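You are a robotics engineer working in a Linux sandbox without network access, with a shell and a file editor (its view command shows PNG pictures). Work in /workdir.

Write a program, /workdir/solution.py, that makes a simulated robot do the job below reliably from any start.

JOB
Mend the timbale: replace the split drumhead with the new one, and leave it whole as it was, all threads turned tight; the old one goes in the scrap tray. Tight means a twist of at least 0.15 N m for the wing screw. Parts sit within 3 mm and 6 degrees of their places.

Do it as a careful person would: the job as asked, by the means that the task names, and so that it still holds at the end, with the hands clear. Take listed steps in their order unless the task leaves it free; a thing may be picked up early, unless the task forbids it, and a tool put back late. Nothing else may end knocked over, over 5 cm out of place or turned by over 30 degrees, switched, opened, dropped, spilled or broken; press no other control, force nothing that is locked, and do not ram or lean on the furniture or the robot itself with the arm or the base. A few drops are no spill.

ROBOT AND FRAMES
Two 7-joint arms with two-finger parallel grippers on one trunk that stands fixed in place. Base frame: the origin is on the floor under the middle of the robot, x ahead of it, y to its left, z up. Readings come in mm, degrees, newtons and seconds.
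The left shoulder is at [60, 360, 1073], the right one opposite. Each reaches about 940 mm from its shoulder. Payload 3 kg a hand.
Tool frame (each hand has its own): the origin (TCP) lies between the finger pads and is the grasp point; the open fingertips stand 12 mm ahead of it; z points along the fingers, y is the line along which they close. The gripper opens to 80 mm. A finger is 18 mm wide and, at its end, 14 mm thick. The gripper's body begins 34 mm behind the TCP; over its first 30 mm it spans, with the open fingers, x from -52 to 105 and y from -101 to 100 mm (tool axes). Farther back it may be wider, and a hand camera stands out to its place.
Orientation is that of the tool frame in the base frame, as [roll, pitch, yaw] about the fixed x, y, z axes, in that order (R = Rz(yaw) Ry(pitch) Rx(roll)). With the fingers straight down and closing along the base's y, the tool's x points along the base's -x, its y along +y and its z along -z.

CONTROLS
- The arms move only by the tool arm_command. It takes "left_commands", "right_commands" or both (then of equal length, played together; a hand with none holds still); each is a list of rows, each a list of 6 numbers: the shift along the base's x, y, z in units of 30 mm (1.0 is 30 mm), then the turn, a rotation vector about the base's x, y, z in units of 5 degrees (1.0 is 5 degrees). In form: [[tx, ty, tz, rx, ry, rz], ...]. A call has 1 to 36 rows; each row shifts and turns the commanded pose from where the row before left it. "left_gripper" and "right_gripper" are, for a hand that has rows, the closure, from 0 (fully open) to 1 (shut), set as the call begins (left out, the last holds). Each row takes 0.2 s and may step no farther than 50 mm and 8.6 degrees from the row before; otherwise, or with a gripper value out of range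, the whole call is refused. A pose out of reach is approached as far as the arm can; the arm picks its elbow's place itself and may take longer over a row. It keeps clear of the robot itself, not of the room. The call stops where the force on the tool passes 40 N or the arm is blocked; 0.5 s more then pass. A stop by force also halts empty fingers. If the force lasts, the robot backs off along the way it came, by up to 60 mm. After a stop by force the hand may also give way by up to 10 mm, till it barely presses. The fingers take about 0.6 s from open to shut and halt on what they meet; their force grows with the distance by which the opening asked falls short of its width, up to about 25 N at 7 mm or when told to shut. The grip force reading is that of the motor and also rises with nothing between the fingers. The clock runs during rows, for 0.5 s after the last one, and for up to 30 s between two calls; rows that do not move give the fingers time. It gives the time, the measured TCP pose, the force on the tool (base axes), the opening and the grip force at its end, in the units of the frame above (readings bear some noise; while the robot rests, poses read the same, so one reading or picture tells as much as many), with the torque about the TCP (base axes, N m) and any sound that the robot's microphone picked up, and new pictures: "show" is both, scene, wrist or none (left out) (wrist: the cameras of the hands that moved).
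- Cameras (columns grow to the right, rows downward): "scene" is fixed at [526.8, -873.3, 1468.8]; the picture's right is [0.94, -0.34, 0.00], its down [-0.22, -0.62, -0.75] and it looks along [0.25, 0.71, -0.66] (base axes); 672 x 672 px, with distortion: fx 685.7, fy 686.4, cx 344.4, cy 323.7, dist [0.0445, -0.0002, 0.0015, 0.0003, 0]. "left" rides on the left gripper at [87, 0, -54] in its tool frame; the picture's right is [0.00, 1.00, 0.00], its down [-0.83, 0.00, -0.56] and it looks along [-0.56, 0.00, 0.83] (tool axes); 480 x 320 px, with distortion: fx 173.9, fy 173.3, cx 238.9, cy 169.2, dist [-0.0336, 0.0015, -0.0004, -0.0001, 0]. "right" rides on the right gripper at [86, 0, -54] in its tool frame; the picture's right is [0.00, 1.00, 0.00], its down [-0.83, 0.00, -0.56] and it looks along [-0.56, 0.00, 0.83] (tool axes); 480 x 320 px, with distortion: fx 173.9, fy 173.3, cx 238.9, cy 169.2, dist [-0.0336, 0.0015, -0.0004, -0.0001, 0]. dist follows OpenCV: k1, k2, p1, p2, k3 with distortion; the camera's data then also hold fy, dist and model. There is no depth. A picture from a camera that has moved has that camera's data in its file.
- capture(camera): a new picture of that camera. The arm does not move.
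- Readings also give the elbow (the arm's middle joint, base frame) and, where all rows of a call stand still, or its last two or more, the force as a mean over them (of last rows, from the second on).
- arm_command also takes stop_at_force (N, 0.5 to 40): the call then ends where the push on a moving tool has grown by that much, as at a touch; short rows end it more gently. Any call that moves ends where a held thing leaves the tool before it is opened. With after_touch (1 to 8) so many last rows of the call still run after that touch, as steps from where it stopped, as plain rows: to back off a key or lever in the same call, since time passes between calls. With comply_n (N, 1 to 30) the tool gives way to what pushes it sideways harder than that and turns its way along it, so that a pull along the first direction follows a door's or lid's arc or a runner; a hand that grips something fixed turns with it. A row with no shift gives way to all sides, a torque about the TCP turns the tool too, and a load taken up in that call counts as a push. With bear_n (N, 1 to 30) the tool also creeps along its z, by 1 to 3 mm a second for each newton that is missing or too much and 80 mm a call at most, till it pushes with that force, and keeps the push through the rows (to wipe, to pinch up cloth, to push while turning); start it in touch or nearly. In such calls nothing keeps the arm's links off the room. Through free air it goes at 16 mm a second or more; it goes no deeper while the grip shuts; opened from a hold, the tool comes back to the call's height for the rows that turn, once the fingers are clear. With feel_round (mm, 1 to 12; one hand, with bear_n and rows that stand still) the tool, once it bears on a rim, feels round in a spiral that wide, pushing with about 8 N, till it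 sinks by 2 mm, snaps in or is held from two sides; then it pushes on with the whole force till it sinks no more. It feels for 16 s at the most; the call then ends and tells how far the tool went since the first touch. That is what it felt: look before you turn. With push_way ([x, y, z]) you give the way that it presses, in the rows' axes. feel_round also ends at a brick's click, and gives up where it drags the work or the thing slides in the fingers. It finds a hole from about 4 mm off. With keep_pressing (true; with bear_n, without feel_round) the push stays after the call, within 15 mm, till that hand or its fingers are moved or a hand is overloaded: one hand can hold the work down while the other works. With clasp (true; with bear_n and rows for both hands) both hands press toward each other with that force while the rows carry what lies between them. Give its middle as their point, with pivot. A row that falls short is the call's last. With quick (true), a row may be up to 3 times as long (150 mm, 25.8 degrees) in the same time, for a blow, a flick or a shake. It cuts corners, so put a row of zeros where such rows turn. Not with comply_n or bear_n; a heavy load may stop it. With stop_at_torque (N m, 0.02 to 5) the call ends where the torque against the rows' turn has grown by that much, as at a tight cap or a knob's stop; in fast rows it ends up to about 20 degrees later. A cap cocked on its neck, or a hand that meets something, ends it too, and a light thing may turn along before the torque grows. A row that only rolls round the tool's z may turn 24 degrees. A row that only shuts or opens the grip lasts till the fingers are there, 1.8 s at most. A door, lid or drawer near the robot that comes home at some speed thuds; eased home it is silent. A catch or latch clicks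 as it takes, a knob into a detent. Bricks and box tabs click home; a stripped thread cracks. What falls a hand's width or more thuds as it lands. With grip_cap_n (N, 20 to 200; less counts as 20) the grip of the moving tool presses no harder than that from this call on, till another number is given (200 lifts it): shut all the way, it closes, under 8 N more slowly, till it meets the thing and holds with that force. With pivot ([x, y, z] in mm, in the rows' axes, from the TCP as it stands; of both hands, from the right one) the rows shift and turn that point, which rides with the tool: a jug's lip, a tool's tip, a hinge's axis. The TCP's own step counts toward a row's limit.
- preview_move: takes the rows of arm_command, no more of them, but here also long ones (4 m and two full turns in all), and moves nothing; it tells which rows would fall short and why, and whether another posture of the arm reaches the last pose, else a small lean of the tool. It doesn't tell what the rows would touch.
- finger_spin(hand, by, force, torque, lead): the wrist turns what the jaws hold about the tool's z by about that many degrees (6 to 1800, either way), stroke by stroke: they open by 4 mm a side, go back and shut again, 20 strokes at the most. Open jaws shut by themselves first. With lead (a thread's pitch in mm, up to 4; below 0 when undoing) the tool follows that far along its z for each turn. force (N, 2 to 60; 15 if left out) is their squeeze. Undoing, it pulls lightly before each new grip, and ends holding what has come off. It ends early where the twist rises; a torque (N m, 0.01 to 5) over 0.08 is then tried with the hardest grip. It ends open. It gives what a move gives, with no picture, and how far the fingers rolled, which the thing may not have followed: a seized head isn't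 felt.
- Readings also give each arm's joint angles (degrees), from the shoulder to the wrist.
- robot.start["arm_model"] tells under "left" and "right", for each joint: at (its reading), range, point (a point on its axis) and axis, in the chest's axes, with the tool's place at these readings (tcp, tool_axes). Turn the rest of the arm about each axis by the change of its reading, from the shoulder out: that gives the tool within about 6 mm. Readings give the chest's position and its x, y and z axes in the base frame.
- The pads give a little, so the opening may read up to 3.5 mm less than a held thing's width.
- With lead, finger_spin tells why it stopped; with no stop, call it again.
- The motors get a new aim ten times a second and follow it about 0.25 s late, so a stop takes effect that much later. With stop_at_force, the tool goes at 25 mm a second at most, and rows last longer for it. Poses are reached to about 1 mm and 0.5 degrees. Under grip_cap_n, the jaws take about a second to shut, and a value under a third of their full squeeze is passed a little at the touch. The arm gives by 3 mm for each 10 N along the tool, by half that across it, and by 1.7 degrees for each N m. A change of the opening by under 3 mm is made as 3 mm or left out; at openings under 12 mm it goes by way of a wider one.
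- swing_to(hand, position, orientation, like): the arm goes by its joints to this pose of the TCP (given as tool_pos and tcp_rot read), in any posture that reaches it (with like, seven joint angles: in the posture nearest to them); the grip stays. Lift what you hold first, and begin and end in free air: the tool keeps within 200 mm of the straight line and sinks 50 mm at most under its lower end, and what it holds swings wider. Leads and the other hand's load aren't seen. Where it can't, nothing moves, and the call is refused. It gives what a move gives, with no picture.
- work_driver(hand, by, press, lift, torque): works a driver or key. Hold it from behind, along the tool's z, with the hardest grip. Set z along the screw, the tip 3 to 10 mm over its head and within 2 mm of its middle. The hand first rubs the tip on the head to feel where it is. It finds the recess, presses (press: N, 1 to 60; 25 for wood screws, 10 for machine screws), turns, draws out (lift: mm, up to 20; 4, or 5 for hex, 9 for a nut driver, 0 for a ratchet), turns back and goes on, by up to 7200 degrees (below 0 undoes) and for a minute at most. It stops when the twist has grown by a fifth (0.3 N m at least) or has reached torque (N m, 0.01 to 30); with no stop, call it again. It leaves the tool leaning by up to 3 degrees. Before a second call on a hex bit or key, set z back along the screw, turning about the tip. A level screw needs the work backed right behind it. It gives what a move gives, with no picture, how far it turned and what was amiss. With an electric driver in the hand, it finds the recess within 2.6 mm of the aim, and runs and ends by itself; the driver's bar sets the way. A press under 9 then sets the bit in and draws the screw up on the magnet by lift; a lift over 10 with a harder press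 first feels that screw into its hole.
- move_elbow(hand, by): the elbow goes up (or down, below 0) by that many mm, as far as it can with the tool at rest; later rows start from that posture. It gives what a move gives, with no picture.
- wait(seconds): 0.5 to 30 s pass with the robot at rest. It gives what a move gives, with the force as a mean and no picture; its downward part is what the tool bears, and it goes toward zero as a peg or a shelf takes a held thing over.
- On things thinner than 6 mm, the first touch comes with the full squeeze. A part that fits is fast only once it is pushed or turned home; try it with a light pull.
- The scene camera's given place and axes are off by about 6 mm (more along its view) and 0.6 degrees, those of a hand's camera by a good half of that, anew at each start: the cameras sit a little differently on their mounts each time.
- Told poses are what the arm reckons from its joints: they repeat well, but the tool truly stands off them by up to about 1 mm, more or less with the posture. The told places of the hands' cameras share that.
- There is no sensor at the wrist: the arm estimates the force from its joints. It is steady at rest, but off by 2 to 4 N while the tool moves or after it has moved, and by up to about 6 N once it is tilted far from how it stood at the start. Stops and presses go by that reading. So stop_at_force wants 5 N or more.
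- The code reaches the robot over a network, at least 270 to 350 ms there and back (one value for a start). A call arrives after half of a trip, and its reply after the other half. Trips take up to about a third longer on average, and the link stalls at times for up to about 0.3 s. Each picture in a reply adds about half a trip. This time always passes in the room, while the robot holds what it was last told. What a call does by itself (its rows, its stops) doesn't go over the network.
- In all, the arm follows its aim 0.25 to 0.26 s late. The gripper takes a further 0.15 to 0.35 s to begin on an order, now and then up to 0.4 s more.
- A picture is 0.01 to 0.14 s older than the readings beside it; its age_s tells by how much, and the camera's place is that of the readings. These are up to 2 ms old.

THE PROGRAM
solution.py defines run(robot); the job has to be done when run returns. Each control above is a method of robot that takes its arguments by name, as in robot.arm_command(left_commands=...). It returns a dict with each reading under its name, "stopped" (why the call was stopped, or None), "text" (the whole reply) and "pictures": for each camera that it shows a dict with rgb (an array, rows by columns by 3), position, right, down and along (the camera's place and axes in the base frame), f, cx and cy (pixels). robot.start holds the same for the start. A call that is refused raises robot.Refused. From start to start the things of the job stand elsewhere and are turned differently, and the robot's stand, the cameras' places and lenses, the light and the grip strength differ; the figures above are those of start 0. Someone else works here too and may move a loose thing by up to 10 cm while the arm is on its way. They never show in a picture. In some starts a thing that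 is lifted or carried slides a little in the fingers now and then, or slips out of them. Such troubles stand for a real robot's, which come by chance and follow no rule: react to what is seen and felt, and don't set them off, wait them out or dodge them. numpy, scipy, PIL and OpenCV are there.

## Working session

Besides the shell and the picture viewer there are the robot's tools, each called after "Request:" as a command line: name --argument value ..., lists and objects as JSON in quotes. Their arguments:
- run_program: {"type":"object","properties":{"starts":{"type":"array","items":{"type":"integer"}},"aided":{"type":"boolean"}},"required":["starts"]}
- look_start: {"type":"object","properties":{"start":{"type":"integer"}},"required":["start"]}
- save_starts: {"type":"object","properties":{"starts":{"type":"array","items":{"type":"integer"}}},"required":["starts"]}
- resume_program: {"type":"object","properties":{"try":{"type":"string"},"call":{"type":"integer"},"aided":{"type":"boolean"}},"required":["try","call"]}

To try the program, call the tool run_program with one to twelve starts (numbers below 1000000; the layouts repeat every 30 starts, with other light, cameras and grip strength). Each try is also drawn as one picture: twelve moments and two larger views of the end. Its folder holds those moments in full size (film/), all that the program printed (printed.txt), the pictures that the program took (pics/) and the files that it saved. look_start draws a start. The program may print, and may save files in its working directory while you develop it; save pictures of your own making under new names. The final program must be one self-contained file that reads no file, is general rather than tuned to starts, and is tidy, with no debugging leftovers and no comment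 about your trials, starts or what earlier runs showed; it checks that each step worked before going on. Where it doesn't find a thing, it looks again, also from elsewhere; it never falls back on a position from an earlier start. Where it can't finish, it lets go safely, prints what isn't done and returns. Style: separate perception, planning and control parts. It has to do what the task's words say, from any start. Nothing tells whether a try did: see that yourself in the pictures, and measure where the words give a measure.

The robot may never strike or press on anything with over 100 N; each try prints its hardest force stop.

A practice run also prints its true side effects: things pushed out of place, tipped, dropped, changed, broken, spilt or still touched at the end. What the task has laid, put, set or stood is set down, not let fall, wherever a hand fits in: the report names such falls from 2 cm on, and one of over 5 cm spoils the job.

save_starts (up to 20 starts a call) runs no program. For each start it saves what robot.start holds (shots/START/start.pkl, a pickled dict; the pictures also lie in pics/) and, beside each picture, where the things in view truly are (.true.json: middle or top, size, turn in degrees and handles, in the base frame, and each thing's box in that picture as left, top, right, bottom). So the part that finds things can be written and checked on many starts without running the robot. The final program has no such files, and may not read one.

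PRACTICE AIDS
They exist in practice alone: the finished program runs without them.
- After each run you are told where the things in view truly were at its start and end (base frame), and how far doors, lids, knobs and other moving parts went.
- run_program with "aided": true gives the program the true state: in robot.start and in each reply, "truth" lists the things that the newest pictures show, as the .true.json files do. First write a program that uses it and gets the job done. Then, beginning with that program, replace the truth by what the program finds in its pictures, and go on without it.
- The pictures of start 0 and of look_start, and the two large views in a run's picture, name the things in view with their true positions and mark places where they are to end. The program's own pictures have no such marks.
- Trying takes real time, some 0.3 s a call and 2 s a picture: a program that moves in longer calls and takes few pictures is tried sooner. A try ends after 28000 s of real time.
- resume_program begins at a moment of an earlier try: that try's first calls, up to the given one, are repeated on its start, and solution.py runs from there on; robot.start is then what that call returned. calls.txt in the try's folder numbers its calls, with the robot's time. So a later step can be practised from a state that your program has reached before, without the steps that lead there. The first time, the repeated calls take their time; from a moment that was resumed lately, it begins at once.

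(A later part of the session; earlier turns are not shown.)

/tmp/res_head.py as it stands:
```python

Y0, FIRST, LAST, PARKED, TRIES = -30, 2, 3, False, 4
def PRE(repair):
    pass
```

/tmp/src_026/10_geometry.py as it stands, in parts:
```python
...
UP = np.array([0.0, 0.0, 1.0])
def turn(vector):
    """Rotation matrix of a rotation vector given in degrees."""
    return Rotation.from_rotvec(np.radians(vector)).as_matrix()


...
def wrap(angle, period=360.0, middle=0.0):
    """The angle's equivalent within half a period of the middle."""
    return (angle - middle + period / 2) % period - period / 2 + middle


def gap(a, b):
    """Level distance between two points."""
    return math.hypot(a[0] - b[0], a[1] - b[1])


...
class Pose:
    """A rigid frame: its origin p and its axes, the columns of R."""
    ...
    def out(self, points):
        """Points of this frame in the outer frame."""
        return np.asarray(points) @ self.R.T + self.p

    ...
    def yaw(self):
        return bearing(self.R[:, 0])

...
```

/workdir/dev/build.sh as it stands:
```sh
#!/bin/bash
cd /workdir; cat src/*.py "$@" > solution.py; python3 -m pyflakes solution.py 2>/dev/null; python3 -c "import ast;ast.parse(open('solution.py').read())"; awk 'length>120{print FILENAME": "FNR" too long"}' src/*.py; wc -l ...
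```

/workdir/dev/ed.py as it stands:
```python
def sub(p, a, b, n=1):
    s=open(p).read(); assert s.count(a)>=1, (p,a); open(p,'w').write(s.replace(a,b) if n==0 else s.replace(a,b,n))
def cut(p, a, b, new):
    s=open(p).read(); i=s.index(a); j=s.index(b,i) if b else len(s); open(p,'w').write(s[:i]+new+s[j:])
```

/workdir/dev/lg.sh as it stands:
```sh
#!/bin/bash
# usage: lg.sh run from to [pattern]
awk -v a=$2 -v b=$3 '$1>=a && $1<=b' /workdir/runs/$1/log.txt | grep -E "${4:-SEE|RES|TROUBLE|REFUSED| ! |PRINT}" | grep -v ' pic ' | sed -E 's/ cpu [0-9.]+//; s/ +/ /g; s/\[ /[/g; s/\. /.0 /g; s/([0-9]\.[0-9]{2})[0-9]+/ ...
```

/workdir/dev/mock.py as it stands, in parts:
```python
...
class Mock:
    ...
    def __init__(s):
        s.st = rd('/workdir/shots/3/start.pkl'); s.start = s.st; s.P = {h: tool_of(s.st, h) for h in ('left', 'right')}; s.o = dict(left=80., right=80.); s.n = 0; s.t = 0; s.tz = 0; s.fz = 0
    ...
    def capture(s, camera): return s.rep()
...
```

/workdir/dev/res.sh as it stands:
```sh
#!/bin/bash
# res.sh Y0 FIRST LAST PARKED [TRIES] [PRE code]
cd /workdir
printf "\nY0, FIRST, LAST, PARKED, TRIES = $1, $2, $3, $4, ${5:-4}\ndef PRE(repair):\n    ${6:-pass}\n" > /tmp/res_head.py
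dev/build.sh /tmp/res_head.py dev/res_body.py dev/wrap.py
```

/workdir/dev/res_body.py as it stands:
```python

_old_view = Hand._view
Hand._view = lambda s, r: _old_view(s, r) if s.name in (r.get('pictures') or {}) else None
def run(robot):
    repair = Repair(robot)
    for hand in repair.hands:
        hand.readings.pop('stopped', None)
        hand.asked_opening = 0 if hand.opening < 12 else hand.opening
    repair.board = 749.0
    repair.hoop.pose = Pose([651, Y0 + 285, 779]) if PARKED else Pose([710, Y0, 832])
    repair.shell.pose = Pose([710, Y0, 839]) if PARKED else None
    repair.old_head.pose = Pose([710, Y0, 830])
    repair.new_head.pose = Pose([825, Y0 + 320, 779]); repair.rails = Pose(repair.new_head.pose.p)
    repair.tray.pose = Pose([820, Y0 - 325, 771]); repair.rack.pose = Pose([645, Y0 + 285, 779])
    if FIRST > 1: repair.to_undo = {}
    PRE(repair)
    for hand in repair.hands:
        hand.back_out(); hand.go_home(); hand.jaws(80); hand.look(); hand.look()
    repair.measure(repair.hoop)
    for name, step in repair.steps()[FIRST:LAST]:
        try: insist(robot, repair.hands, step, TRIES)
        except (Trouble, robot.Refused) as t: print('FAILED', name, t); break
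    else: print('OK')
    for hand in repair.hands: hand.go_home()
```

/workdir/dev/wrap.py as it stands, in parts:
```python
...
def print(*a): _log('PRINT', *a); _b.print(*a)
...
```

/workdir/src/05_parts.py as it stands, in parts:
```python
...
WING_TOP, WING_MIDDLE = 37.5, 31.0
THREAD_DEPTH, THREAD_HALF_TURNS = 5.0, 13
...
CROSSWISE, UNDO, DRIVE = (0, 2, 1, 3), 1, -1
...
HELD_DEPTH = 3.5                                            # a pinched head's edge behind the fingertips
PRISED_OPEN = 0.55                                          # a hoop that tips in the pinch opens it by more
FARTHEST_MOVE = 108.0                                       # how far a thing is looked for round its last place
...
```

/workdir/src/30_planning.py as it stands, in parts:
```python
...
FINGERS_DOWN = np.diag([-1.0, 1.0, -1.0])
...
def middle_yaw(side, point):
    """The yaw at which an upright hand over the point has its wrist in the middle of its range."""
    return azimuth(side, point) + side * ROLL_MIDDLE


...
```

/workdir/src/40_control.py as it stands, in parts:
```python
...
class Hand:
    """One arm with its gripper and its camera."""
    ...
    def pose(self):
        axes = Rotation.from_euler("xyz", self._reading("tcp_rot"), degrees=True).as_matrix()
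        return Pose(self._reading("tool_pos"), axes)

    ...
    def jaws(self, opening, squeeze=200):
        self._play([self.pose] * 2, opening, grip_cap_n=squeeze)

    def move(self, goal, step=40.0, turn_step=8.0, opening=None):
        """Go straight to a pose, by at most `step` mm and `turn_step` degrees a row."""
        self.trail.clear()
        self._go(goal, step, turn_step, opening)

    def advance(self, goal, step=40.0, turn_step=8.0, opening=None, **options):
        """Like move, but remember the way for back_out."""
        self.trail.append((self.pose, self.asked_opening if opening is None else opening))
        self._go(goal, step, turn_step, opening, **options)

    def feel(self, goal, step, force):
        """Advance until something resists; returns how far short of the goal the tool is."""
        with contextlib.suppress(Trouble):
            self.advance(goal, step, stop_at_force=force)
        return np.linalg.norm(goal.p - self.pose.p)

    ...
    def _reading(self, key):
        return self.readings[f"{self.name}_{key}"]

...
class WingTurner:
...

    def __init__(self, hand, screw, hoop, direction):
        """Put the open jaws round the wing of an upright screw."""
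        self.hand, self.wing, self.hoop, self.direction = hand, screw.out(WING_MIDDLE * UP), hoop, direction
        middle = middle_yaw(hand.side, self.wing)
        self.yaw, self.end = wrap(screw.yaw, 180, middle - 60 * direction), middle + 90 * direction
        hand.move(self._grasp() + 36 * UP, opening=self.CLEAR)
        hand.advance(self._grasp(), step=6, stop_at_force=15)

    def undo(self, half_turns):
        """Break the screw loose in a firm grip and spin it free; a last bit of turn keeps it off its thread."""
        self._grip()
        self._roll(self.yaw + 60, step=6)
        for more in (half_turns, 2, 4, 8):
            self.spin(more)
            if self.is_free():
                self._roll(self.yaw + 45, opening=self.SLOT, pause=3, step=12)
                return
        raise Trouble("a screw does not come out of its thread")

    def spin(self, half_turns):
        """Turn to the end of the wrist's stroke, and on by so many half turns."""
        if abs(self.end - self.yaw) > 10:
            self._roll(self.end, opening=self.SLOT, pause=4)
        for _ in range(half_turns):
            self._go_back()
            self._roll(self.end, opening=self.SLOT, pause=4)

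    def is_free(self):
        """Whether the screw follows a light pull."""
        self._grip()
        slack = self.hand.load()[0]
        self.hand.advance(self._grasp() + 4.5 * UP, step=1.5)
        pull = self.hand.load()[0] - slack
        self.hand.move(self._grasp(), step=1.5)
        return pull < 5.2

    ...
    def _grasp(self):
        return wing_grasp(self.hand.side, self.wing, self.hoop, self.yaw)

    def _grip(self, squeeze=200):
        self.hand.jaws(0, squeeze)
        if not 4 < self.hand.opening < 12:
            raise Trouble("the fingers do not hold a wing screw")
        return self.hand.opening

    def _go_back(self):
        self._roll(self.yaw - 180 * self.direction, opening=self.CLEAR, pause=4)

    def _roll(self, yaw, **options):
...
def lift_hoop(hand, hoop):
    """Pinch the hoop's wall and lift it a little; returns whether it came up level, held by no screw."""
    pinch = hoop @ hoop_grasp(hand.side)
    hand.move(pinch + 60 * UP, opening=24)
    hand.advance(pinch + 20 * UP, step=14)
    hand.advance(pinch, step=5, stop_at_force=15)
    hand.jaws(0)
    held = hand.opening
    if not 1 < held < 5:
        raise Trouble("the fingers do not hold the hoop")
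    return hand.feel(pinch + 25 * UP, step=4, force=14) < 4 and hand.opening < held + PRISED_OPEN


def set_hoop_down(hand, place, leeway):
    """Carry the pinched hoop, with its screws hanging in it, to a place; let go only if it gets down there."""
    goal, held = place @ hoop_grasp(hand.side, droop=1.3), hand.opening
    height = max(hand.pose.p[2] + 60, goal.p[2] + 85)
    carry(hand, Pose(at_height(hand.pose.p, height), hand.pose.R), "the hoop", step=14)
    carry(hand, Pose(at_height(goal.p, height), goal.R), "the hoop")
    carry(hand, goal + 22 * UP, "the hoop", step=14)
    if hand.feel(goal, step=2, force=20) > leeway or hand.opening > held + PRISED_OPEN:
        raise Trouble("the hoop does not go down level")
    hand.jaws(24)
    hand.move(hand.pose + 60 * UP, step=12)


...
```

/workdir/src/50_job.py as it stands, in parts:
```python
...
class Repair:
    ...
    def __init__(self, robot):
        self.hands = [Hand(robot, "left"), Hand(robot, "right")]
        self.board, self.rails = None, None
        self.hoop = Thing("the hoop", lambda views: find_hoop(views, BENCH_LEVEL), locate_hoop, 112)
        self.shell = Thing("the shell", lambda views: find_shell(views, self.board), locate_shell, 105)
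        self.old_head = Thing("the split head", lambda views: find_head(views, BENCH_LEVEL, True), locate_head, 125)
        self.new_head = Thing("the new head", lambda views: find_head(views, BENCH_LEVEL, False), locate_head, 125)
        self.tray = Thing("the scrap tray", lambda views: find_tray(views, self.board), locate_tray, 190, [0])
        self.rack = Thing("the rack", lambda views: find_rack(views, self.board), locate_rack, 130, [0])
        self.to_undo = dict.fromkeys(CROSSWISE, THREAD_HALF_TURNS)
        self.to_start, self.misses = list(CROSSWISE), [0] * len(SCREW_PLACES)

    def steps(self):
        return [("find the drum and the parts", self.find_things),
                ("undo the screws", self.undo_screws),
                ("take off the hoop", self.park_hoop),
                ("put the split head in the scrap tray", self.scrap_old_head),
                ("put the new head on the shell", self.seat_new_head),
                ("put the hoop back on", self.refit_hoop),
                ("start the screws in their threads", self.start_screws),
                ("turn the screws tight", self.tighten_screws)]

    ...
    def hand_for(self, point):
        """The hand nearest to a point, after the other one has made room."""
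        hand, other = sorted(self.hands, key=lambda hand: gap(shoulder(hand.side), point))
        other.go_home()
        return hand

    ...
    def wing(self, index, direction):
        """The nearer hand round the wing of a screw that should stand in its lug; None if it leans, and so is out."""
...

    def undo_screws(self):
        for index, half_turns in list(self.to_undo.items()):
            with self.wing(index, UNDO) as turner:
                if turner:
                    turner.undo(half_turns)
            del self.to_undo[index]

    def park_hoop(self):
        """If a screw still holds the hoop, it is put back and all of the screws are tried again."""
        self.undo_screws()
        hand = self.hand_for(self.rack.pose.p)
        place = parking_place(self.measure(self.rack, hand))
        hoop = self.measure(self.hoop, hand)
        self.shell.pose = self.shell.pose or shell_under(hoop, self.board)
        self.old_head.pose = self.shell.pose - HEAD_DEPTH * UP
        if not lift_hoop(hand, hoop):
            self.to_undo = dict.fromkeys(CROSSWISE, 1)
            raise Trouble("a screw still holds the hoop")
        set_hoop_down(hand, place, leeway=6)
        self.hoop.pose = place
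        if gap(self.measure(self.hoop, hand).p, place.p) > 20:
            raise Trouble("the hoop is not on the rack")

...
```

```bash
cd /workdir && python3 - <<'EOF'
exec(open('dev/ed.py').read())
C='src/40_control.py'
sub(C,'''    return hand.feel(pinch + 25 * UP, step=4, force=14) < 4 and hand.opening < held + PRISED_OPEN
''','''    return all(hand.feel(pinch + lift * UP, step=4, force=14) < 4 and hand.opening < held + PRISED_OPEN
               for lift in (24, 36, 50))
''')
sub(C,'hand.pose.p[2] + 60, goal','hand.pose.p[2] + 35, goal')
sub(C,'Pinch the hoop\'s wall and lift it a little;','Pinch the hoop\'s wall and lift it by stages;')
sub('src/05_parts.py','PRISED_OPEN = 0.55','PRISED_OPEN = 0.45')
EOF
dev/res.sh -30 2 3 False
```

```text
1504 solution.py
```

Request:
resume_program --try "021_start26" --call 200 --aided true

```text
start 26: the program ran to its end; ended at 1095 s after 220 calls; force stops 0; side effects: td shell was pushed out of place; picture: runs/028_start26/film.png
truly, at the start (base frame, mm): new drumhead middle [825.0, 290.0, 784.0], turned -90.0 degrees; drum hoop middle [710.0, -30.0, 843.0], turned -90.0 degrees; wing screw middle [780.0, -100.0, 834.0], turned -90.0 degrees; wing screw middle [780.0, 40.0, 834.0], turned -90.0 degrees; wing screw middle [640.0, 40.0, 835.0], turned -90.0 degrees; wing screw middle [640.0, -100.0, 835.0], turned -90.0 degrees; split drumhead middle [710.0, -30.0, 836.0], turned -90.0 degrees; scrap tray top [820.0, -355.0, 753.0], turned -90.0 degrees; timbale shell middle [710.0, -30.0, 794.0], turned -90.0 degrees
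truly, at the end (base frame, mm): new drumhead middle [825.0, 289.0, 784.0], turned -90.0 degrees; drum hoop middle [874.0, -101.0, 843.0], turned 176.0 degrees; wing screw middle [801.0, -167.0, 839.0], turned 62.0 degrees; wing screw middle [941.0, -175.0, 839.0], turned 115.0 degrees; wing screw middle [949.0, -35.0, 840.0], turned 103.0 degrees; wing screw middle [809.0, -27.0, 840.0], turned -45.0 degrees; split drumhead middle [875.0, -101.0, 835.0], turned 176.0 degrees; scrap tray top [820.0, -356.0, 753.0], turned -90.0 degrees; blue synth lead middle [736.0, 555.0, 742.0]
FAILED take off the hoop a wing screw does not turn
```

```bash
cd /workdir && W=190 dev/lg.sh 028_start26 24 220 'SEE|RES|TROUBLE| ! |lift_hoop|back_out' | head -90
```

```text
 24 599.1 SEE locate_hoop [710.5 -31.4 831.4] yaw -0.5 tilt 0.3 err [0.5 -0.4 -0.9] dyaw -0.5 | true [710.0 -31.0 832.3] tilt 0 top 853.0
 25 607.1 .0 park_hoop>lift_hoop>move l [723.4,47.5,914.6] [-179.9,0.5,170.7] o 24.0 F [0.3,-3.4,0.7] Tz -0.08 q [16 43 12 79 -9 58 21] DR [-723.4 -47.5 -914.6]
 26 608.7 .0 park_hoop>lift_hoop>advance l [723.6,48.9,874.3] [-179.9,-0.1,170.4] o 24.0 F [1.3,0.1,-0.5] Tz -0.12 q [17 46 11 79 -10 55 20] DR [-723.6 -48.9 -874.3]
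 27 610.4 .0 park_hoop>lift_hoop>advance l [723.7,48.5,855.6] [179.6,0.4,170.4] o 24.0 F [2.4,1.7,1.4] Tz 0.16 q [17 48 11 80 -10 53 21] DR [-723.7 -48.5 -855.6]
 28 611.9 .0 park_hoop>lift_hoop>jaws l [723.7,48.5,855.7] [179.7,0.4,170.5] o 2.0 F [2.1,1.3,0.6] Tz 0.02 q [17 48 11 80 -10 53 21] DR [-723.7 -48.5 -855.7]
 29 614.0 .0 park_hoop>lift_hoop><genexpr>>feel>advance l [723.4,47.6,878.4] [179.3,0.1,170.5] o 2.5 F [1.1,-1.8,-4.1] Tz -0.23 q [17 46 11 79 -10 56 21] DR [-723.4 -47.6 -878.4]
 29 614.0 TROUBLE a screw still holds the hoop park_hoop>_trouble
 30 616.1 .0 back_out l [724.0,49.5,857.0] [-179.4,0.7,170.5] o 2.0 F [1.2,-1.9,-0.5] Tz 0.1 q [17 47 11 80 -10 52 20] DR [-724.0 -49.5 -857.0 ]
 31 617.7 .0 back_out>jaws l [724.4,49.5,856.1] [-179.9,0.7,170.5] o 24.0 F [1.0,-0.4,1.0] Tz 0.11 q [17 48 11 80 -10 52 21] DR [-724.4 -49.5 -856.1]
 32 619.6 .0 back_out l [723.6,48.7,874.0] [-179.5,-0.2,170.5] o 24.0 F [3.3,0.2,-0.5] Tz -0.21 q [17 46 11 79 -9 55 20] DR [-723.6 -48.7 -874.0 ]
 33 622.5 .0 back_out l [723.1,47.5,914.6] [-179.9,0.4,170.5] o 24.0 F [1.1,-1.8,-0.4] Tz -0.18 q [17 43 11 79 -9 58 20] DR [-723.1 -47.5 -914.6]
 34 624.2 .0 back_out>rise>move l [723.4,48.2,1021.3] [179.6,0.2,170.5] o 24.0 F [-0.4,1.2,-2.0] Tz -0.08 q [17 37 12 72 -8 71 20] DR [-723.4 -48.2 -1021.3]
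 40 634.6 SEE locate_screw [780.3 38.3 838.4] yaw 18.4 tilt 0.0 err [0.3 0.3 -0.6] dyaw 0.4 | true [780.0 38.0 839.] tilt 0 top 877.0
 45 648.4 ! spin>_roll>roll l [782.5,43.0,870.2] [-180.0,-0.1,166.1] o 7.8 F [0.6,1.9,1.6] Tz -0.14 q [19 61 9 52 -9 67 13] stopped in row 9 (left hand): the held thing left the tool; the co
 45 648.4 TROUBLE a wing screw does not turn park_hoop>undo_screws>undo>spin>_roll>_trouble
 46 650.0 .0 back_out>jaws l [782.5,42.9,870.1] [-180.0,-0.1,166.1] o 42.0 F [1.0,-2.1,1.6] Tz -0.03 q [19 61 9 52 -9 67 13] DR [-782.5 -42.9 -870.1]
 47 658.1 .0 back_out l [779.0,38.9,906.3] [179.8,-0.2,22.2] o 42.0 F [1.4,-1.2,-1.6] Tz -0.23 q [10 61 29 53 -26 71 -124] DR [-779.0 -38.9 -906.3]
 48 659.2 .0 back_out l [779.3,38.9,907.1] [179.9,-0.2,18.5] o 42.0 F [1.5,-1.8,0.5] Tz -0.04 q [9 61 29 53 -27 72 -128] DR [-779.3 -38.9 -907.1]
 49 660.9 .0 back_out>rise>move l [779.2,38.4,1019.4] [178.9,-0.9,18.5] o 42.0 F [1.1,-0.7,-1.9] Tz -0.04 q [11 56 30 44 -25 83 -130] DR [-779.2 -38.4 -1019.4]
 55 675.2 SEE locate_screw [781.8 37.6 838.0 ] yaw 160.4 tilt 32.3 err [-12.2 9.6 -1.0 ] dyaw -23.6 | true [794.0 28.0 839.] tilt 0 top 877.0
 61 688.6 SEE locate_hoop [771.1 -67.9 831.4] yaw 31.3 tilt 0.3 err [0.1 0.1 -0.9] dyaw 0.3 | true [771.0 -68.0 832.3] tilt 0 top 853.0
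 67 705.4 SEE locate_hoop [771.1 -67.6 831.5] yaw 31.1 tilt 0.5 err [0.1 0.4 -0.8] dyaw 0.1 | true [771.0 -68.0 832.3] tilt 0 top 853.0
 73 722.5 SEE locate_screw [795.0 27.1 837.8] yaw 3.5 tilt 0.0 err [1.0 -0.9 -1.2] dyaw -0.5 | true [794.0 28.0 839.] tilt 0 top 877.0
 82 746.4 RES load (0.6,-0.21)
 84 749.4 RES load (1.5,-0.07)
 85 751.0 RES is_free True
 96 774.5 SEE locate_screw None 
 102 787.7 SEE locate_hoop [803.6 -77.2 831.8] yaw 52.7 tilt 0.6 err [0.6 -0.2 -0.5] dyaw 0.7 | true [803.0 -77.0 832.3] tilt 0 top 853.0
 108 803.9 SEE locate_hoop [803.4 -77.9 831.6] yaw 52.9 tilt 0.7 err [0.4 -0.9 -0.7] dyaw 0.9 | true [803.0 -77.0 832.3] tilt 0 top 853.0
 114 821.5 SEE locate_screw [816.2 -175.3 838.3] yaw 30.8 tilt 0.0 err [0.2 -1.3 -1.7] dyaw -0.2 | true [816.0 -174.0 840.] tilt 0 top 877.0
 121 845.9 ! spin>_roll>roll r [813.8,-172.5,870.4] [179.9,0.1,-104.5] o 9.2 F [-5.3,0.3,0.3] Tz -0.02 q [-1 60 26 60 -24 66 -52] stopped in row 9 (right hand): the held thing left the tool;
 121 845.9 TROUBLE a wing screw does not turn park_hoop>undo_screws>undo>spin>_roll>_trouble
 122 847.4 .0 back_out>jaws r [814.8,-172.8,870.5] [179.9,0.1,-104.5] o 42.2 F [-2.9,-0.6,-0.1] Tz 0.04 q [-1 60 26 59 -24 66 -52] DR [3.8 -2.5 -2.4]
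 123 850.6 .0 back_out r [815.9,-175.8,905.8] [179.9,0.1,-149.7] o 42.2 F [-1.7,-1.0,-0.2] Tz -0.15 q [3 56 19 59 -17 68 -10] DR [4.4 -1.4 -1.3]
 124 852.3 .0 back_out>rise>move r [815.5,-175.3,1020.6] [179.9,0.2,-149.6] o 42.2 F [0.7,-0.4,-1.4] Tz -0.12 q [4 52 19 48 -15 81 -12] DR [4.8 -1.9 -1.9]
 130 863.5 SEE locate_screw [811.7 -174.8 838.3] yaw 80.2 tilt 0.0 err [-0.3 -0.8 -1.7] dyaw 0.2 | true [812.0 -174.0 840.] tilt 0 top 877.0
 138 885.2 RES load (0.5,-0.21)
 140 888.1 RES load (-0.0,-0.05)
 141 889.8 RES is_free True
 150 911.1 SEE locate_screw None 
 156 924.7 SEE locate_hoop [713.7 -151.9 831.9] yaw 32.8 tilt 0.9 err [0.7 -0.9 -0.4] dyaw -0.2 | true [713.0 -151.0 832.3] tilt 0 top 853.0
 162 941.8 SEE locate_hoop [712.7 -151.6 832.2] yaw 33.1 tilt 0.7 err [-0.3 -0.6 -0.1] dyaw 0.1 | true [713.0 -151.0 832.3] tilt 0 top 853.0
 168 959.3 SEE locate_screw [616.5 -129.7 837.9] yaw 113.0 tilt 0.0 err [0.5 -0.7 -1.1] dyaw -1.0 | true [616.0 -129.0 839.] tilt 0 top 877.0
 177 988.0 RES load (-0.6,0.03)
 179 990.8 RES load (0.6,-0.17)
 180 992.3 RES is_free True
 189 1012.8 SEE locate_screw None 
 195 1026.2 SEE locate_hoop [703.7 -83.9 832.2] yaw 73.8 tilt 0.9 err [-0.3 -1.9 -0.1] dyaw -0.2 | true [704.0 -82.0 832.3] tilt 0 top 853.0
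 201 1042.3 SEE locate_hoop [704.2 -82.9 831.8] yaw 73.9 tilt 0.5 err [0.2 -0.9 -0.5] dyaw -0.1 | true [704.0 -82.0 832.3] tilt 0 top 853.0
 207 1060.1 SEE locate_screw [790.8 -34.7 838.7] yaw 33.3 tilt 0.0 err [-0.2 -0.7 -1.3] dyaw 0.3 | true [791.0 -34.0 840.] tilt 0 top 877.0
 214 1084.1 ! spin>_roll>roll r [791.3,-37.0,871.8] [-179.5,0.1,-115.8] o 9.0 F [-1.1,-0.7,-0.4] Tz -0.18 q [17 66 16 45 -15 70 -36] stopped in row 9 (right hand): the held thing left the to
 214 1084.1 TROUBLE a wing screw does not turn park_hoop>undo_screws>undo>spin>_roll>_trouble
 215 1085.6 .0 back_out>jaws r [791.2,-36.9,872.2] [-179.5,0.1,-115.8] o 42.0 F [-1.2,-1.7,-0.2] Tz -0.23 q [17 66 16 45 -15 70 -36] DR [7.4 0.9 -4.5]
 216 1088.2 .0 back_out r [790.4,-35.3,906.2] [-179.6,0.4,-147.1] o 42.0 F [-0.7,-2.1,0.8] Tz -0.19 q [19 63 12 44 -11 73 -6] DR [8.2 1.3 -4.0 ]
 217 1090.0 .0 back_out>rise>move r [791.2,-35.4,1020.3] [-179.5,4.3,-146.9] o 42.0 F [-1.1,-1.6,-0.1] Tz -0.18 q [18 55 12 43 -10 78 -6] DR [7.4 1.4 -4.3]
```

View /workdir/runs/028_start26/film.png

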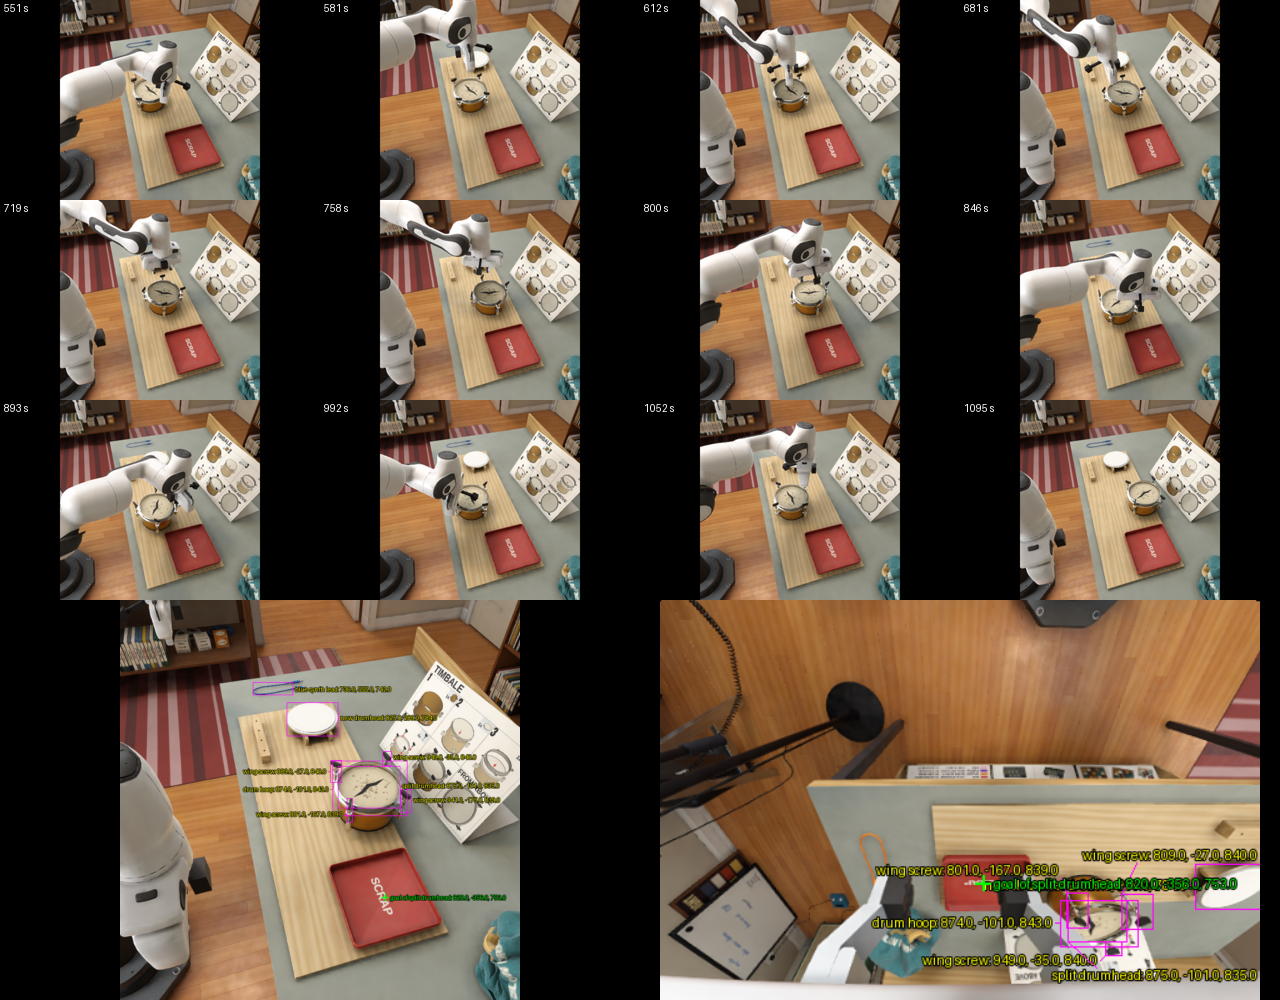

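```bash
cd /workdir && W=200 dev/lg.sh 028_start26 40 45 . | sed 's/ q \[.*\] / /; s/DR.*//' ; W=200 dev/lg.sh 028_start26 73 90 . | sed 's/ q \[.*\] / /; s/DR.*//'; W=200 dev/lg.sh 028_start26 130 145 . | sed 's/ q \[.*\] / /; s/DR.*//'; grep -n "" runs/028_start26/calls.txt | sed -n 40,48p | cut -c1-400
```

```text
 40 634.6 SEE locate_screw [780.3 38.3 838.4] yaw 18.4 tilt 0.0 err [0.3 0.3 -0.6] dyaw 0.4 | true [780.0 38.0 839.] tilt 0 top 877.0
 41 638.0 .0 wing>__init__>move l [780.6,38.1,906.9] [179.8,0.0,18.5] o 42.0 F [0.5,-1.6,2.1] Tz -0.24 
 42 640.4 .0 wing>__init__>advance l [780.7,38.5,869.5] [179.8,0.0,18.5] o 42.0 F [1.1,-0.5,1.0] Tz 0.14 
 43 642.4 .0 undo>_grip>jaws l [780.8,38.7,869.9] [179.9,-0.1,18.6] o 6.2 F [1.7,-0.3,1.0] Tz 0.05 
 44 645.5 .0 undo>_roll>roll l [778.0,35.3,869.7] [-179.6,0.0,77.0] o 11.0 F [-4.7,-2.7,1.0] Tz -0.59 
 45 648.4 ! spin>_roll>roll l [782.5,43.0,870.2] [-180.0,-0.1,166.1] o 7.8 F [0.6,1.9,1.6] Tz -0.14 stopped in row 9 (left hand): the held thing left the tool; the commanded po
 45 648.4 TROUBLE a wing screw does not turn park_hoop>undo_screws>undo>spin>_roll>_trouble
 73 722.5 SEE locate_screw [795.0 27.1 837.8] yaw 3.5 tilt 0.0 err [1.0 -0.9 -1.2] dyaw -0.5 | true [794.0 28.0 839.] tilt 0 top 877.0
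 74 725.8 .0 wing>__init__>move l [794.6,26.3,907.3] [179.1,-2.4,3.8] o 42.0 F [0.8,-0.4,-0.1] Tz -0.14 
 75 728.1 .0 wing>__init__>advance l [795.8,27.1,870.8] [178.8,-2.2,3.4] o 42.0 F [2.5,-0.2,0.3] Tz -0.15 
 76 730.3 .0 undo>_grip>jaws l [796.1,27.9,870.8] [178.9,-2.3,3.4] o 6.5 F [2.4,0.9,0.4] Tz 0.0 
 77 733.6 .0 undo>_roll>roll l [795.1,28.7,871.0] [177.4,-0.1,63.6] o 6.5 F [1.6,5.5,1.8] Tz -0.16 
 78 736.9 .0 spin>_roll>roll l [794.5,25.7,871.1] [-178.2,2.1,-158.7] o 9.5 F [0.7,2.0,0.7] Tz -0.12 
 79 740.3 .0 park_hoop>_go_back>_roll>roll l [794.9,26.2,871.4] [177.9,-1.8,19.5] o 42.5 F [-0.6,-1.2,-2.4] Tz -0.05 
 80 743.5 .0 spin>_roll>roll l [795.1,26.8,870.7] [-178.0,1.6,-158.6] o 9.0 F [2.0,-0.5,-1.6] Tz -0.17 
 81 745.0 .0 is_free>_grip>jaws l [795.2,27.4,870.6] [-178.1,1.7,-159.1] o 6.5 F [2.3,1.2,-0.4] Tz -0.21 
 82 746.4 .0 undo>is_free>load l [795.2,27.4,870.6] [-178.1,1.7,-159.1] o 6.5 F [2.4,1.8,-0.6] Tz -0.21 
 82 746.4 RES load (0.6,-0.21)
 83 748.1 .0 undo>is_free>advance l [794.5,26.0,876.1] [-178.0,1.6,-159.1] o 6.5 F [1.4,-0.4,-1.5] Tz -0.07 
 84 749.4 .0 undo>is_free>load l [794.5,26.4,875.8] [-178.0,1.6,-159.1] o 6.5 F [1.3,-0.3,-1.5] Tz -0.07 
 84 749.4 RES load (1.5,-0.07)
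 85 751.0 .0 undo>is_free>move l [794.9,27.4,870.6] [-178.6,1.9,-159.6] o 6.5 F [2.5,-0.5,0.3] Tz 0.07 
 85 751.0 RES is_free True
 86 753.8 .0 undo>_roll>roll l [792.5,23.8,871.9] [-177.5,-0.1,-114.9] o 12.8 F [0.8,-1.9,0.4] Tz -0.61 
 87 756.1 .0 wing>leave>jaws l [792.4,23.8,871.8] [-177.8,0.0,-115.2] o 42.5 F [1.5,3.0,-0.5] Tz -0.19 
 88 757.5 .0 wing>leave>move l [795.0,27.3,910.9] [-177.1,0.2,-114.3] o 42.5 F [-1.6,-0.6,-0.1] Tz -0.27 
 89 759.3 .0 park_hoop>undo_screws>swing>rise>move l [794.7,26.9,1020.3] [-173.7,-0.4,-114.4] o 42.5 F [0.6,-0.2,0.0] Tz -0.19 
 90 763.3 .0 hand_for>go_home>swing l [450.0,420.4,1050.0] [-179.8,0.1,-179.8] o 42.5 F [1.4,0.3,0.4] Tz -0.1 
 130 863.5 SEE locate_screw [811.7 -174.8 838.3] yaw 80.2 tilt 0.0 err [-0.3 -0.8 -1.7] dyaw 0.2 | true [812.0 -174.0 840.] tilt 0 top 877.0
 131 867.6 .0 wing>__init__>move r [812.6,-174.4,906.4] [-179.7,0.0,-100.0] o 42.0 F [0.0,-0.8,0.0] Tz -0.12 
 132 869.9 .0 wing>__init__>advance r [811.6,-175.4,869.7] [179.7,0.0,-99.8] o 42.0 F [-0.1,-2.2,1.6] Tz -0.18 
 133 872.1 .0 undo>_grip>jaws r [811.7,-174.6,869.4] [179.7,0.1,-99.8] o 6.2 F [-0.2,-2.2,1.7] Tz -0.18 
 134 875.4 .0 undo>_roll>roll r [811.6,-174.9,870.3] [-179.7,-0.2,-39.4] o 6.2 F [-0.1,-1.0,-0.3] Tz -0.13 
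 135 878.7 .0 park_hoop>_go_back>_roll>roll r [811.8,-175.9,871.1] [179.8,0.0,139.4] o 42.2 F [0.3,-1.7,0.3] Tz -0.22 
 136 882.6 .0 spin>_roll>roll r [811.7,-173.8,869.9] [179.9,0.0,-30.3] o 8.8 F [-0.7,-1.4,0.0] Tz -0.3 
 137 883.9 .0 is_free>_grip>jaws r [811.6,-174.2,869.5] [179.9,0.0,-30.5] o 6.5 F [-0.8,-1.0,-0.6] Tz -0.21 
 138 885.2 .0 undo>is_free>load r [811.6,-174.2,869.5] [179.9,0.0,-30.5] o 6.5 F [-0.7,-1.1,-0.5] Tz -0.21 
 138 885.2 RES load (0.5,-0.21)
 139 886.8 .0 undo>is_free>advance r [811.7,-174.5,874.9] [179.9,0.0,-31.0] o 6.5 F [-2.3,-0.6,0.1] Tz -0.05 
 140 888.1 .0 undo>is_free>load r [811.7,-174.4,874.8] [179.9,0.0,-31.0] o 6.5 F [-2.3,-0.6,0.0] Tz -0.05 
 140 888.1 RES load (-0.0,-0.05)
 141 889.8 .0 undo>is_free>move r [811.5,-174.7,870.8] [-179.8,0.1,-31.3] o 6.5 F [-0.2,0.8,0.5] Tz 0.02 
 141 889.8 RES is_free True
 142 892.6 .0 undo>_roll>roll r [811.7,-171.8,870.8] [-179.8,0.1,13.7] o 13.0 F [1.8,4.9,0.4] Tz -0.55 
 143 894.6 .0 wing>leave>jaws r [811.7,-171.7,870.7] [-179.8,0.1,13.9] o 42.0 F [0.6,-0.5,0.1] Tz -0.19 
 144 896.0 .0 wing>leave>move r [811.7,-174.2,910.3] [-179.8,0.1,13.9] o 42.0 F [0.4,-2.6,2.0] Tz -0.17 
 145 903.3 .0 look_at_screw>survey>move r [706.4,-92.2,913.0] [179.7,0.1,120.0] o 80.0 F [-0.9,-0.9,0.3] Tz -0.17 
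40:40 100.4 s arm_command
41:41 105.2 s arm_command
42:42 108.4 s arm_command
43:43 112.6 s arm_command
44:44 115.8 s arm_command
45:45 119.1 s arm_command
46:46 122.2 s arm_command
47:47 125.4 s arm_command
48:48 128.4 s arm_command
```

```bash
cd /workdir && cat > dev/x3.py <<'EOF'

def run(robot):
    Hand._view = lambda s, r: None
    hand = Hand(robot, 'right'); hand.asked_opening = 9
    P0 = Pose([779.5, -101.3, 870.4]); yaw = [hand.pose.yaw + 180]
    def G(dz=0): return Pose(P0.p + dz * UP, turn(yaw[0] * UP) @ FINGERS_DOWN)
    def tr():
        T = robot.capture(camera='scene')['truth']
        s = min((t for t in T if t['name'] == 'wing screw'), key=lambda t: gap(t['centre'], P0.p)); h = [t for t in T if t['name'] == 'drum hoop'][0]
        return f"screw {s['centre'][2]} y{s['yaw']} t{s['tilt']} hoop {h['centre'][:2]} y{h['yaw']}"
    def st(tag, t=True): print(tag, 'hy %.0f' % wrap(hand.pose.yaw + 180), 'o', hand.opening, 'Fz', hand._reading('wrist_force')[2], 'Tz', hand._reading('torque')[2], tr() if t else '')
    def roll(d, step=6):
        yaw[0] += d; hand.roll(G(), pause=0, step=step)
    def pull(tag):
        hand.move(G(4.5), step=1.5); st(tag + ' up'); hand.move(G(), step=1.5)
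    hand.jaws(0); st('grip')
    pull('first'); pull('second')
    for k in range(4): roll(6); st('ccw')
    pull('after ccw')
    for k in range(2): roll(-6); st('cw')
    pull('after cw12')
    for k in range(2): roll(-12); st('cw')
    pull('after cw36')
    for k in range(5): roll(10); st('ccw')
    pull('after ccw')
    hand.jaws(36)
EOF
dev/build.sh dev/x3.py
```

```text
1437 solution.py
```

Request:
resume_program --try "021_start26" --call 193 --aided true

```text
start 26: the program ran to its end; ended at 590 s after 47 calls; force stops 0; side effects: none; picture: runs/029_start26/film.png
truly, at the start (base frame, mm): new drumhead middle [825.0, 290.0, 784.0], turned -90.0 degrees; drum hoop middle [710.0, -30.0, 843.0], turned -90.0 degrees; wing screw middle [780.0, -100.0, 834.0], turned -90.0 degrees; wing screw middle [780.0, 40.0, 834.0], turned -90.0 degrees; wing screw middle [640.0, 40.0, 835.0], turned -90.0 degrees; wing screw middle [640.0, -100.0, 835.0], turned -90.0 degrees; split drumhead middle [710.0, -30.0, 836.0], turned -90.0 degrees; scrap tray top [820.0, -355.0, 753.0], turned -90.0 degrees; timbale shell middle [710.0, -30.0, 794.0], turned -90.0 degrees
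truly, at the end (base frame, mm): new drumhead middle [825.0, 290.0, 784.0], turned -90.0 degrees; drum hoop middle [711.0, -33.0, 843.0], turned -89.0 degrees; wing screw middle [781.0, -102.0, 839.0], turned -166.0 degrees; wing screw middle [780.0, 38.0, 839.0], turned -160.0 degrees; wing screw middle [640.0, 37.0, 840.0], turned -164.0 degrees; wing screw middle [641.0, -103.0, 840.0], turned 159.0 degrees; split drumhead middle [710.0, -32.0, 835.0], turned -89.0 degrees; scrap tray top [820.0, -355.0, 753.0], turned -90.0 degrees; timbale shell middle [711.0, -32.0, 794.0], turned -90.0 degrees; drum board middle [760.0, -30.0, 759.0], turned -90.0 degrees; scrap tray middle [820.0, -355.0, 760.0], turned -90.0 degrees; drum leaflet middle [1138.0, -51.0, 873.0], turned -82.0 degrees; blue synth lead middle [736.0, 555.0, 742.0]
grip hy 155 o 6.5 Fz 2.4 Tz -0.05 screw 839.0 y153.0 t0 hoop [710.0, -31.0] y-90.0
first up hy 155 o 6.5 Fz -0.2 Tz -0.05 screw 844.0 y153.0 t0 hoop [710.0, -31.0] y-90.0
second up hy 156 o 6.2 Fz 0.4 Tz -0.07 screw 844.0 y157.0 t0 hoop [710.0, -31.0] y-90.0
ccw hy 162 o 6.5 Fz 0.8 Tz -0.32 screw 839.0 y159.0 t0 hoop [710.0, -31.0] y-90.0
ccw hy 167 o 7.8 Fz -0.2 Tz -0.87 screw 839.0 y159.0 t0 hoop [710.0, -31.0] y-90.0
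ccw hy 174 o 10.0 Fz 0.9 Tz -0.82 screw 839.0 y159.0 t0 hoop [710.0, -31.0] y-90.0
ccw hy 180 o 12.0 Fz 0.8 Tz -0.91 screw 839.0 y159.0 t0 hoop [710.0, -31.0] y-89.0
after ccw up hy -179 o 6.5 Fz 0.8 Tz -0.22 screw 844.0 y179.0 t0 hoop [710.0, -32.0] y-89.0
cw hy 174 o 6.5 Fz 0.3 Tz -0.27 screw 839.0 y173.0 t1 hoop [710.0, -32.0] y-89.0
cw hy 168 o 6.5 Fz 0.1 Tz -0.1 screw 840.0 y167.0 t1 hoop [710.0, -32.0] y-89.0
after cw12 up hy 168 o 6.5 Fz 0.5 Tz -0.12 screw 843.0 y167.0 t1 hoop [710.0, -32.0] y-89.0
cw hy 156 o 6.2 Fz 0.2 Tz -0.13 screw 839.0 y155.0 t0 hoop [710.0, -32.0] y-90.0
cw hy 144 o 6.5 Fz 1.0 Tz 0.08 screw 839.0 y143.0 t0 hoop [710.0, -32.0] y-90.0
after cw36 up hy 144 o 6.2 Fz -7.1 Tz 0.0 screw 840.0 y143.0 t0 hoop [709.0, -32.0] y-90.0
ccw hy 154 o 6.2 Fz -7.4 Tz -0.1 screw 839.0 y153.0 t0 hoop [710.0, -33.0] y-90.0
ccw hy 164 o 6.5 Fz 0.4 Tz -0.32 screw 843.0 y163.0 t0 hoop [711.0, -32.0] y-89.0
ccw hy 174 o 6.2 Fz -0.2 Tz -0.1 screw 842.0 y173.0 t0 hoop [711.0, -32.0] y-89.0
ccw hy -176 o 6.2 Fz -0.2 Tz -0.13 screw 842.0 y-177.0 t0 hoop [711.0, -32.0] y-89.0
ccw hy -166 o 6.2 Fz 0.2 Tz -0.11 screw 842.0 y-167.0 t0 hoop [711.0, -32.0] y-89.0
after ccw up hy -166 o 6.2 Fz -1.4 Tz -0.11 screw 844.0 y-167.0 t0 hoop [711.0, -32.0] y-89.0
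```

```bash
cd /workdir && python3 - <<'EOF'
s=open('dev/x3.py').read()
s=s[:s.index("    hand.jaws(0); st('grip')")]+'''
    def ccw(tag, n, d=8):
        for k in range(n):
            roll(d)
            if hand.opening > 7.4: st(tag + ' STOP after %d' % (d * (k + 1))); roll(-d); return
        st(tag + ' no stop')
    def pull(tag, h=4.5):
        hand.move(G(h), step=1.5); st(tag + ' up'); hand.move(G(), step=1.5)
    hand.jaws(0); st('grip')
    ccw('A no pull', 3)
    roll(-48); pull('B cw48')
    ccw('C back', 10)
    pull('D'); roll(-100); ccw('E after cw100', 16)
    roll(-60); pull('F', 4.5)
    ccw('G', 10)
    pull('H', 2); ccw('I after small pull', 3)
    hand.jaws(36)
'''
open('dev/x3.py','w').write(s)
EOF
dev/build.sh dev/x3.py
```

```text
1443 solution.py
```

Request:
resume_program --try "021_start26" --call 193 --aided true

```text
start 26: the program ran to its end; ended at 637 s after 66 calls; force stops 0; side effects: none; picture: runs/030_start26/film.png
truly, at the start (base frame, mm): new drumhead middle [825.0, 290.0, 784.0], turned -90.0 degrees; drum hoop middle [710.0, -30.0, 843.0], turned -90.0 degrees; wing screw middle [780.0, -100.0, 834.0], turned -90.0 degrees; wing screw middle [780.0, 40.0, 834.0], turned -90.0 degrees; wing screw middle [640.0, 40.0, 835.0], turned -90.0 degrees; wing screw middle [640.0, -100.0, 835.0], turned -90.0 degrees; split drumhead middle [710.0, -30.0, 836.0], turned -90.0 degrees; scrap tray top [820.0, -355.0, 753.0], turned -90.0 degrees; timbale shell middle [710.0, -30.0, 794.0], turned -90.0 degrees
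truly, at the end (base frame, mm): new drumhead middle [825.0, 290.0, 784.0], turned -90.0 degrees; drum hoop middle [712.0, -34.0, 843.0], turned -92.0 degrees; wing screw middle [780.0, -107.0, 835.0], turned -76.0 degrees; wing screw middle [785.0, 34.0, 839.0], turned 129.0 degrees; wing screw middle [642.0, 39.0, 842.0], turned -167.0 degrees; wing screw middle [641.0, -101.0, 840.0], turned 158.0 degrees; split drumhead middle [712.0, -33.0, 835.0], turned -91.0 degrees; scrap tray top [820.0, -355.0, 753.0], turned -90.0 degrees; timbale shell middle [711.0, -31.0, 794.0], turned -90.0 degrees; drum board middle [760.0, -30.0, 759.0], turned -90.0 degrees; scrap tray middle [820.0, -355.0, 760.0], turned -90.0 degrees; drum leaflet middle [1138.0, -51.0, 873.0], turned -82.0 degrees; blue synth lead middle [736.0, 555.0, 742.0]
grip hy 155 o 6.5 Fz 2.3 Tz -0.05 screw 839.0 y153.0 t0 hoop [710.0, -31.0] y-90.0
A no pull no stop hy -180 o 6.5 Fz 1.2 Tz -0.08 screw 839.0 y178.0 t0 hoop [710.0, -31.0] y-90.0
B cw48 up hy 132 o 6.5 Fz -7.5 Tz -0.09 screw 840.0 y131.0 t0 hoop [709.0, -31.0] y-90.0
C back no stop hy -149 o 6.2 Fz 0.2 Tz -0.11 screw 844.0 y-149.0 t0 hoop [711.0, -32.0] y-90.0
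D up hy -148 o 6.5 Fz -0.5 Tz -0.07 screw 843.0 y-149.0 t0 hoop [711.0, -32.0] y-90.0
E after cw100 no stop hy -120 o 6.5 Fz 2.3 Tz -0.07 screw 839.0 y-121.0 t1 hoop [710.0, -32.0] y-90.0
F up hy 180 o 6.2 Fz -3.7 Tz -0.22 screw 840.0 y180.0 t0 hoop [710.0, -31.0] y-90.0
G no stop hy -107 o 6.2 Fz -2.1 Tz -0.1 screw 842.0 y-107.0 t1 hoop [710.0, -31.0] y-90.0
H up hy -107 o 6.2 Fz -1.1 Tz -0.07 screw 842.0 y-107.0 t1 hoop [710.0, -31.0] y-90.0
I after small pull no stop hy -76 o 6.2 Fz 0.8 Tz -0.06 screw 842.0 y-76.0 t5 hoop [712.0, -34.0] y-92.0
```

```bash
cd /workdir && for d in runs/0{18,19,21}_*; do echo -n "$(basename $d): "; awk '/park_hoop/{exit} /RES is_free/{printf "%s ", $NF}' $d/log.txt; echo -n " | Tz at ends of spins: "; awk '/park_hoop/{exit} /spin>_roll>roll/ && !/_go_back/{for(i=1;i<=NF;i++){if($i=="Tz"){t=$(i+1); if(t<-0.4)n++; m++}; if($i=="o"){if($(i+1)>10.5)k++}}} END{print n+0, "of", m, "; prised", k+0}' $d/log.txt; done
```

```text
018_start0:  | Tz at ends of spins: 0 of 52 ; prised 1
018_start3:  | Tz at ends of spins: 0 of 52 ; prised 0
018_start9:  | Tz at ends of spins: 0 of 52 ; prised 0
019_start0:  | Tz at ends of spins: 0 of 52 ; prised 3
019_start1:  | Tz at ends of spins: 0 of 52 ; prised 2
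019_start21:  | Tz at ends of spins: 1 of 52 ; prised 2
019_start3:  | Tz at ends of spins: 0 of 52 ; prised 0
019_start5:  | Tz at ends of spins: 0 of 52 ; prised 3
019_start9:  | Tz at ends of spins: 0 of 52 ; prised 0
021_start19: True True True True  | Tz at ends of spins: 0 of 54 ; prised 1
021_start20: True True True True  | Tz at ends of spins: 0 of 54 ; prised 0
021_start22: True True True True  | Tz at ends of spins: 0 of 54 ; prised 2
021_start23: True True True True  | Tz at ends of spins: 0 of 55 ; prised 1
021_start24: True True True True  | Tz at ends of spins: 0 of 55 ; prised 0
021_start25: True True True True  | Tz at ends of spins: 0 of 55 ; prised 1
021_start26: True True True True  | Tz at ends of spins: 1 of 54 ; prised 2
021_start27: True True True True  | Tz at ends of spins: 0 of 54 ; prised 2
021_start28: True True True True  | Tz at ends of spins: 0 of 54 ; prised 0
021_start29: True True True True  | Tz at ends of spins: 0 of 54 ; prised 4
```

```bash
cd /workdir && python3 - <<'EOF'
exec(open('dev/ed.py').read())
C='src/40_control.py'; J='src/50_job.py'
cut(C,'    def __init__(self, hand, screw, hoop, direction)','    def is_free','''    def __init__(self, hand, screw, hoop, direction):
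        """Put the open jaws round the wing of an upright screw that is to be turned in this direction."""
        self.hand, self.wing, self.hoop, self.direction = hand, screw.out(WING_MIDDLE * UP), hoop, direction
        self.middle = middle_yaw(hand.side, self.wing)
        self.yaw, self.end = wrap(screw.yaw, 180, self.middle - 60 * direction), self.middle + 90 * direction
        hand.move(self._grasp() + 36 * UP, opening=self.CLEAR)
        hand.advance(self._grasp(), step=6, stop_at_force=15)

    def run_in(self):
        """Turn the screw in a little: one that has just been set down on its thread cannot be turned back."""
        if self.yaw < self.middle - 60:
            self._go_back(DRIVE)
        self._grip(squeeze=20)
        self._roll(self.yaw - 90, step=6, stop_at_torque=0.3)

    def undo(self):
        """Break the screw loose slowly in a firm grip, and spin it out of its thread."""
        self._grip()
        self._roll(self.yaw + 60, step=6)
        self.spin(THREAD_HALF_TURNS)

    def spin(self, half_turns):
        """Turn to the end of the wrist's stroke, and on by so many half turns."""
        if abs(self.end - self.yaw) > 10:
            self._roll(self.end, opening=self.SLOT, pause=4)
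        for _ in range(half_turns):
            self._go_back(self.direction)
            self._roll(self.end, opening=self.SLOT, pause=4)

''')
sub(C,'''                self._go_back()
''','''                self._go_back(DRIVE)
''')
sub(C,'''    def _go_back(self):
        self._roll(self.yaw - 180 * self.direction,''','''    def _go_back(self, direction):
        self._roll(self.yaw - 180 * direction,''')
sub(J,'''        self.to_undo = dict.fromkeys(CROSSWISE, THREAD_HALF_TURNS)
''','''        self.to_undo, self.hoop_lifted = list(CROSSWISE), False
''')
cut(J,'    def undo_screws','        hand = self.hand_for(self.rack.pose.p)','''    def undo_screws(self):
        while self.to_undo:
            with self.wing(self.to_undo[0], UNDO) as turner:
                if turner and self.hoop_lifted:
                    turner.run_in()
                if turner:
                    turner.undo()
            self.to_undo.pop(0)

    def park_hoop(self):
        """Lifting the hoop shows whether the screws are free; if not, it is put back and they are undone again."""
        self.undo_screws()
''')
sub(J,'self.to_undo = dict.fromkeys(CROSSWISE, 1)','self.to_undo, self.hoop_lifted = list(CROSSWISE), True')
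sub(J,'''                ("undo the screws", self.undo_screws),
                ("take off the hoop", self.park_hoop),''','''                ("undo the screws", self.undo_screws),
                ("take off the hoop", self.park_hoop),''')
sub('dev/res_body.py','repair.to_undo = {}','repair.to_undo = []')
EOF
dev/build.sh; python3 dev/mock.py;  dev/res.sh -30 2 3 False
```

```text
1415 solution.py
The timbale is mended.
603 1328.600000000104
1508 solution.py
```

Request:
resume_program --try "021_start26" --call 200 --aided true

```text
start 26: the program ran to its end; ended at 1198 s after 237 calls; force stops 0; side effects: none; picture: runs/031_start26/film.png
truly, at the start (base frame, mm): new drumhead middle [825.0, 290.0, 784.0], turned -90.0 degrees; drum hoop middle [710.0, -30.0, 843.0], turned -90.0 degrees; wing screw middle [780.0, -100.0, 834.0], turned -90.0 degrees; wing screw middle [780.0, 40.0, 834.0], turned -90.0 degrees; wing screw middle [640.0, 40.0, 835.0], turned -90.0 degrees; wing screw middle [640.0, -100.0, 835.0], turned -90.0 degrees; split drumhead middle [710.0, -30.0, 836.0], turned -90.0 degrees; scrap tray top [820.0, -355.0, 753.0], turned -90.0 degrees; timbale shell middle [710.0, -30.0, 794.0], turned -90.0 degrees
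truly, at the end (base frame, mm): new drumhead middle [825.0, 290.0, 784.0], turned -90.0 degrees; drum hoop middle [650.0, 254.0, 790.0], turned -90.0 degrees; wing screw middle [718.0, 184.0, 786.0], turned -33.0 degrees; wing screw middle [719.0, 325.0, 786.0], turned 15.0 degrees; wing screw middle [578.0, 324.0, 781.0], turned -162.0 degrees; wing screw middle [580.0, 183.0, 781.0], turned -25.0 degrees; split drumhead middle [709.0, -31.0, 835.0], turned -90.0 degrees; scrap tray top [820.0, -355.0, 753.0], turned -90.0 degrees; blue synth lead middle [736.0, 555.0, 742.0]
OK
```

```bash
cd /workdir && dev/res.sh -30 3 8 True; tail -3 runs/027_start26/calls.txt
```

```text
1508 solution.py
243 651.1 s swing_to
244 651.4 s capture
245 651.9 s capture
```

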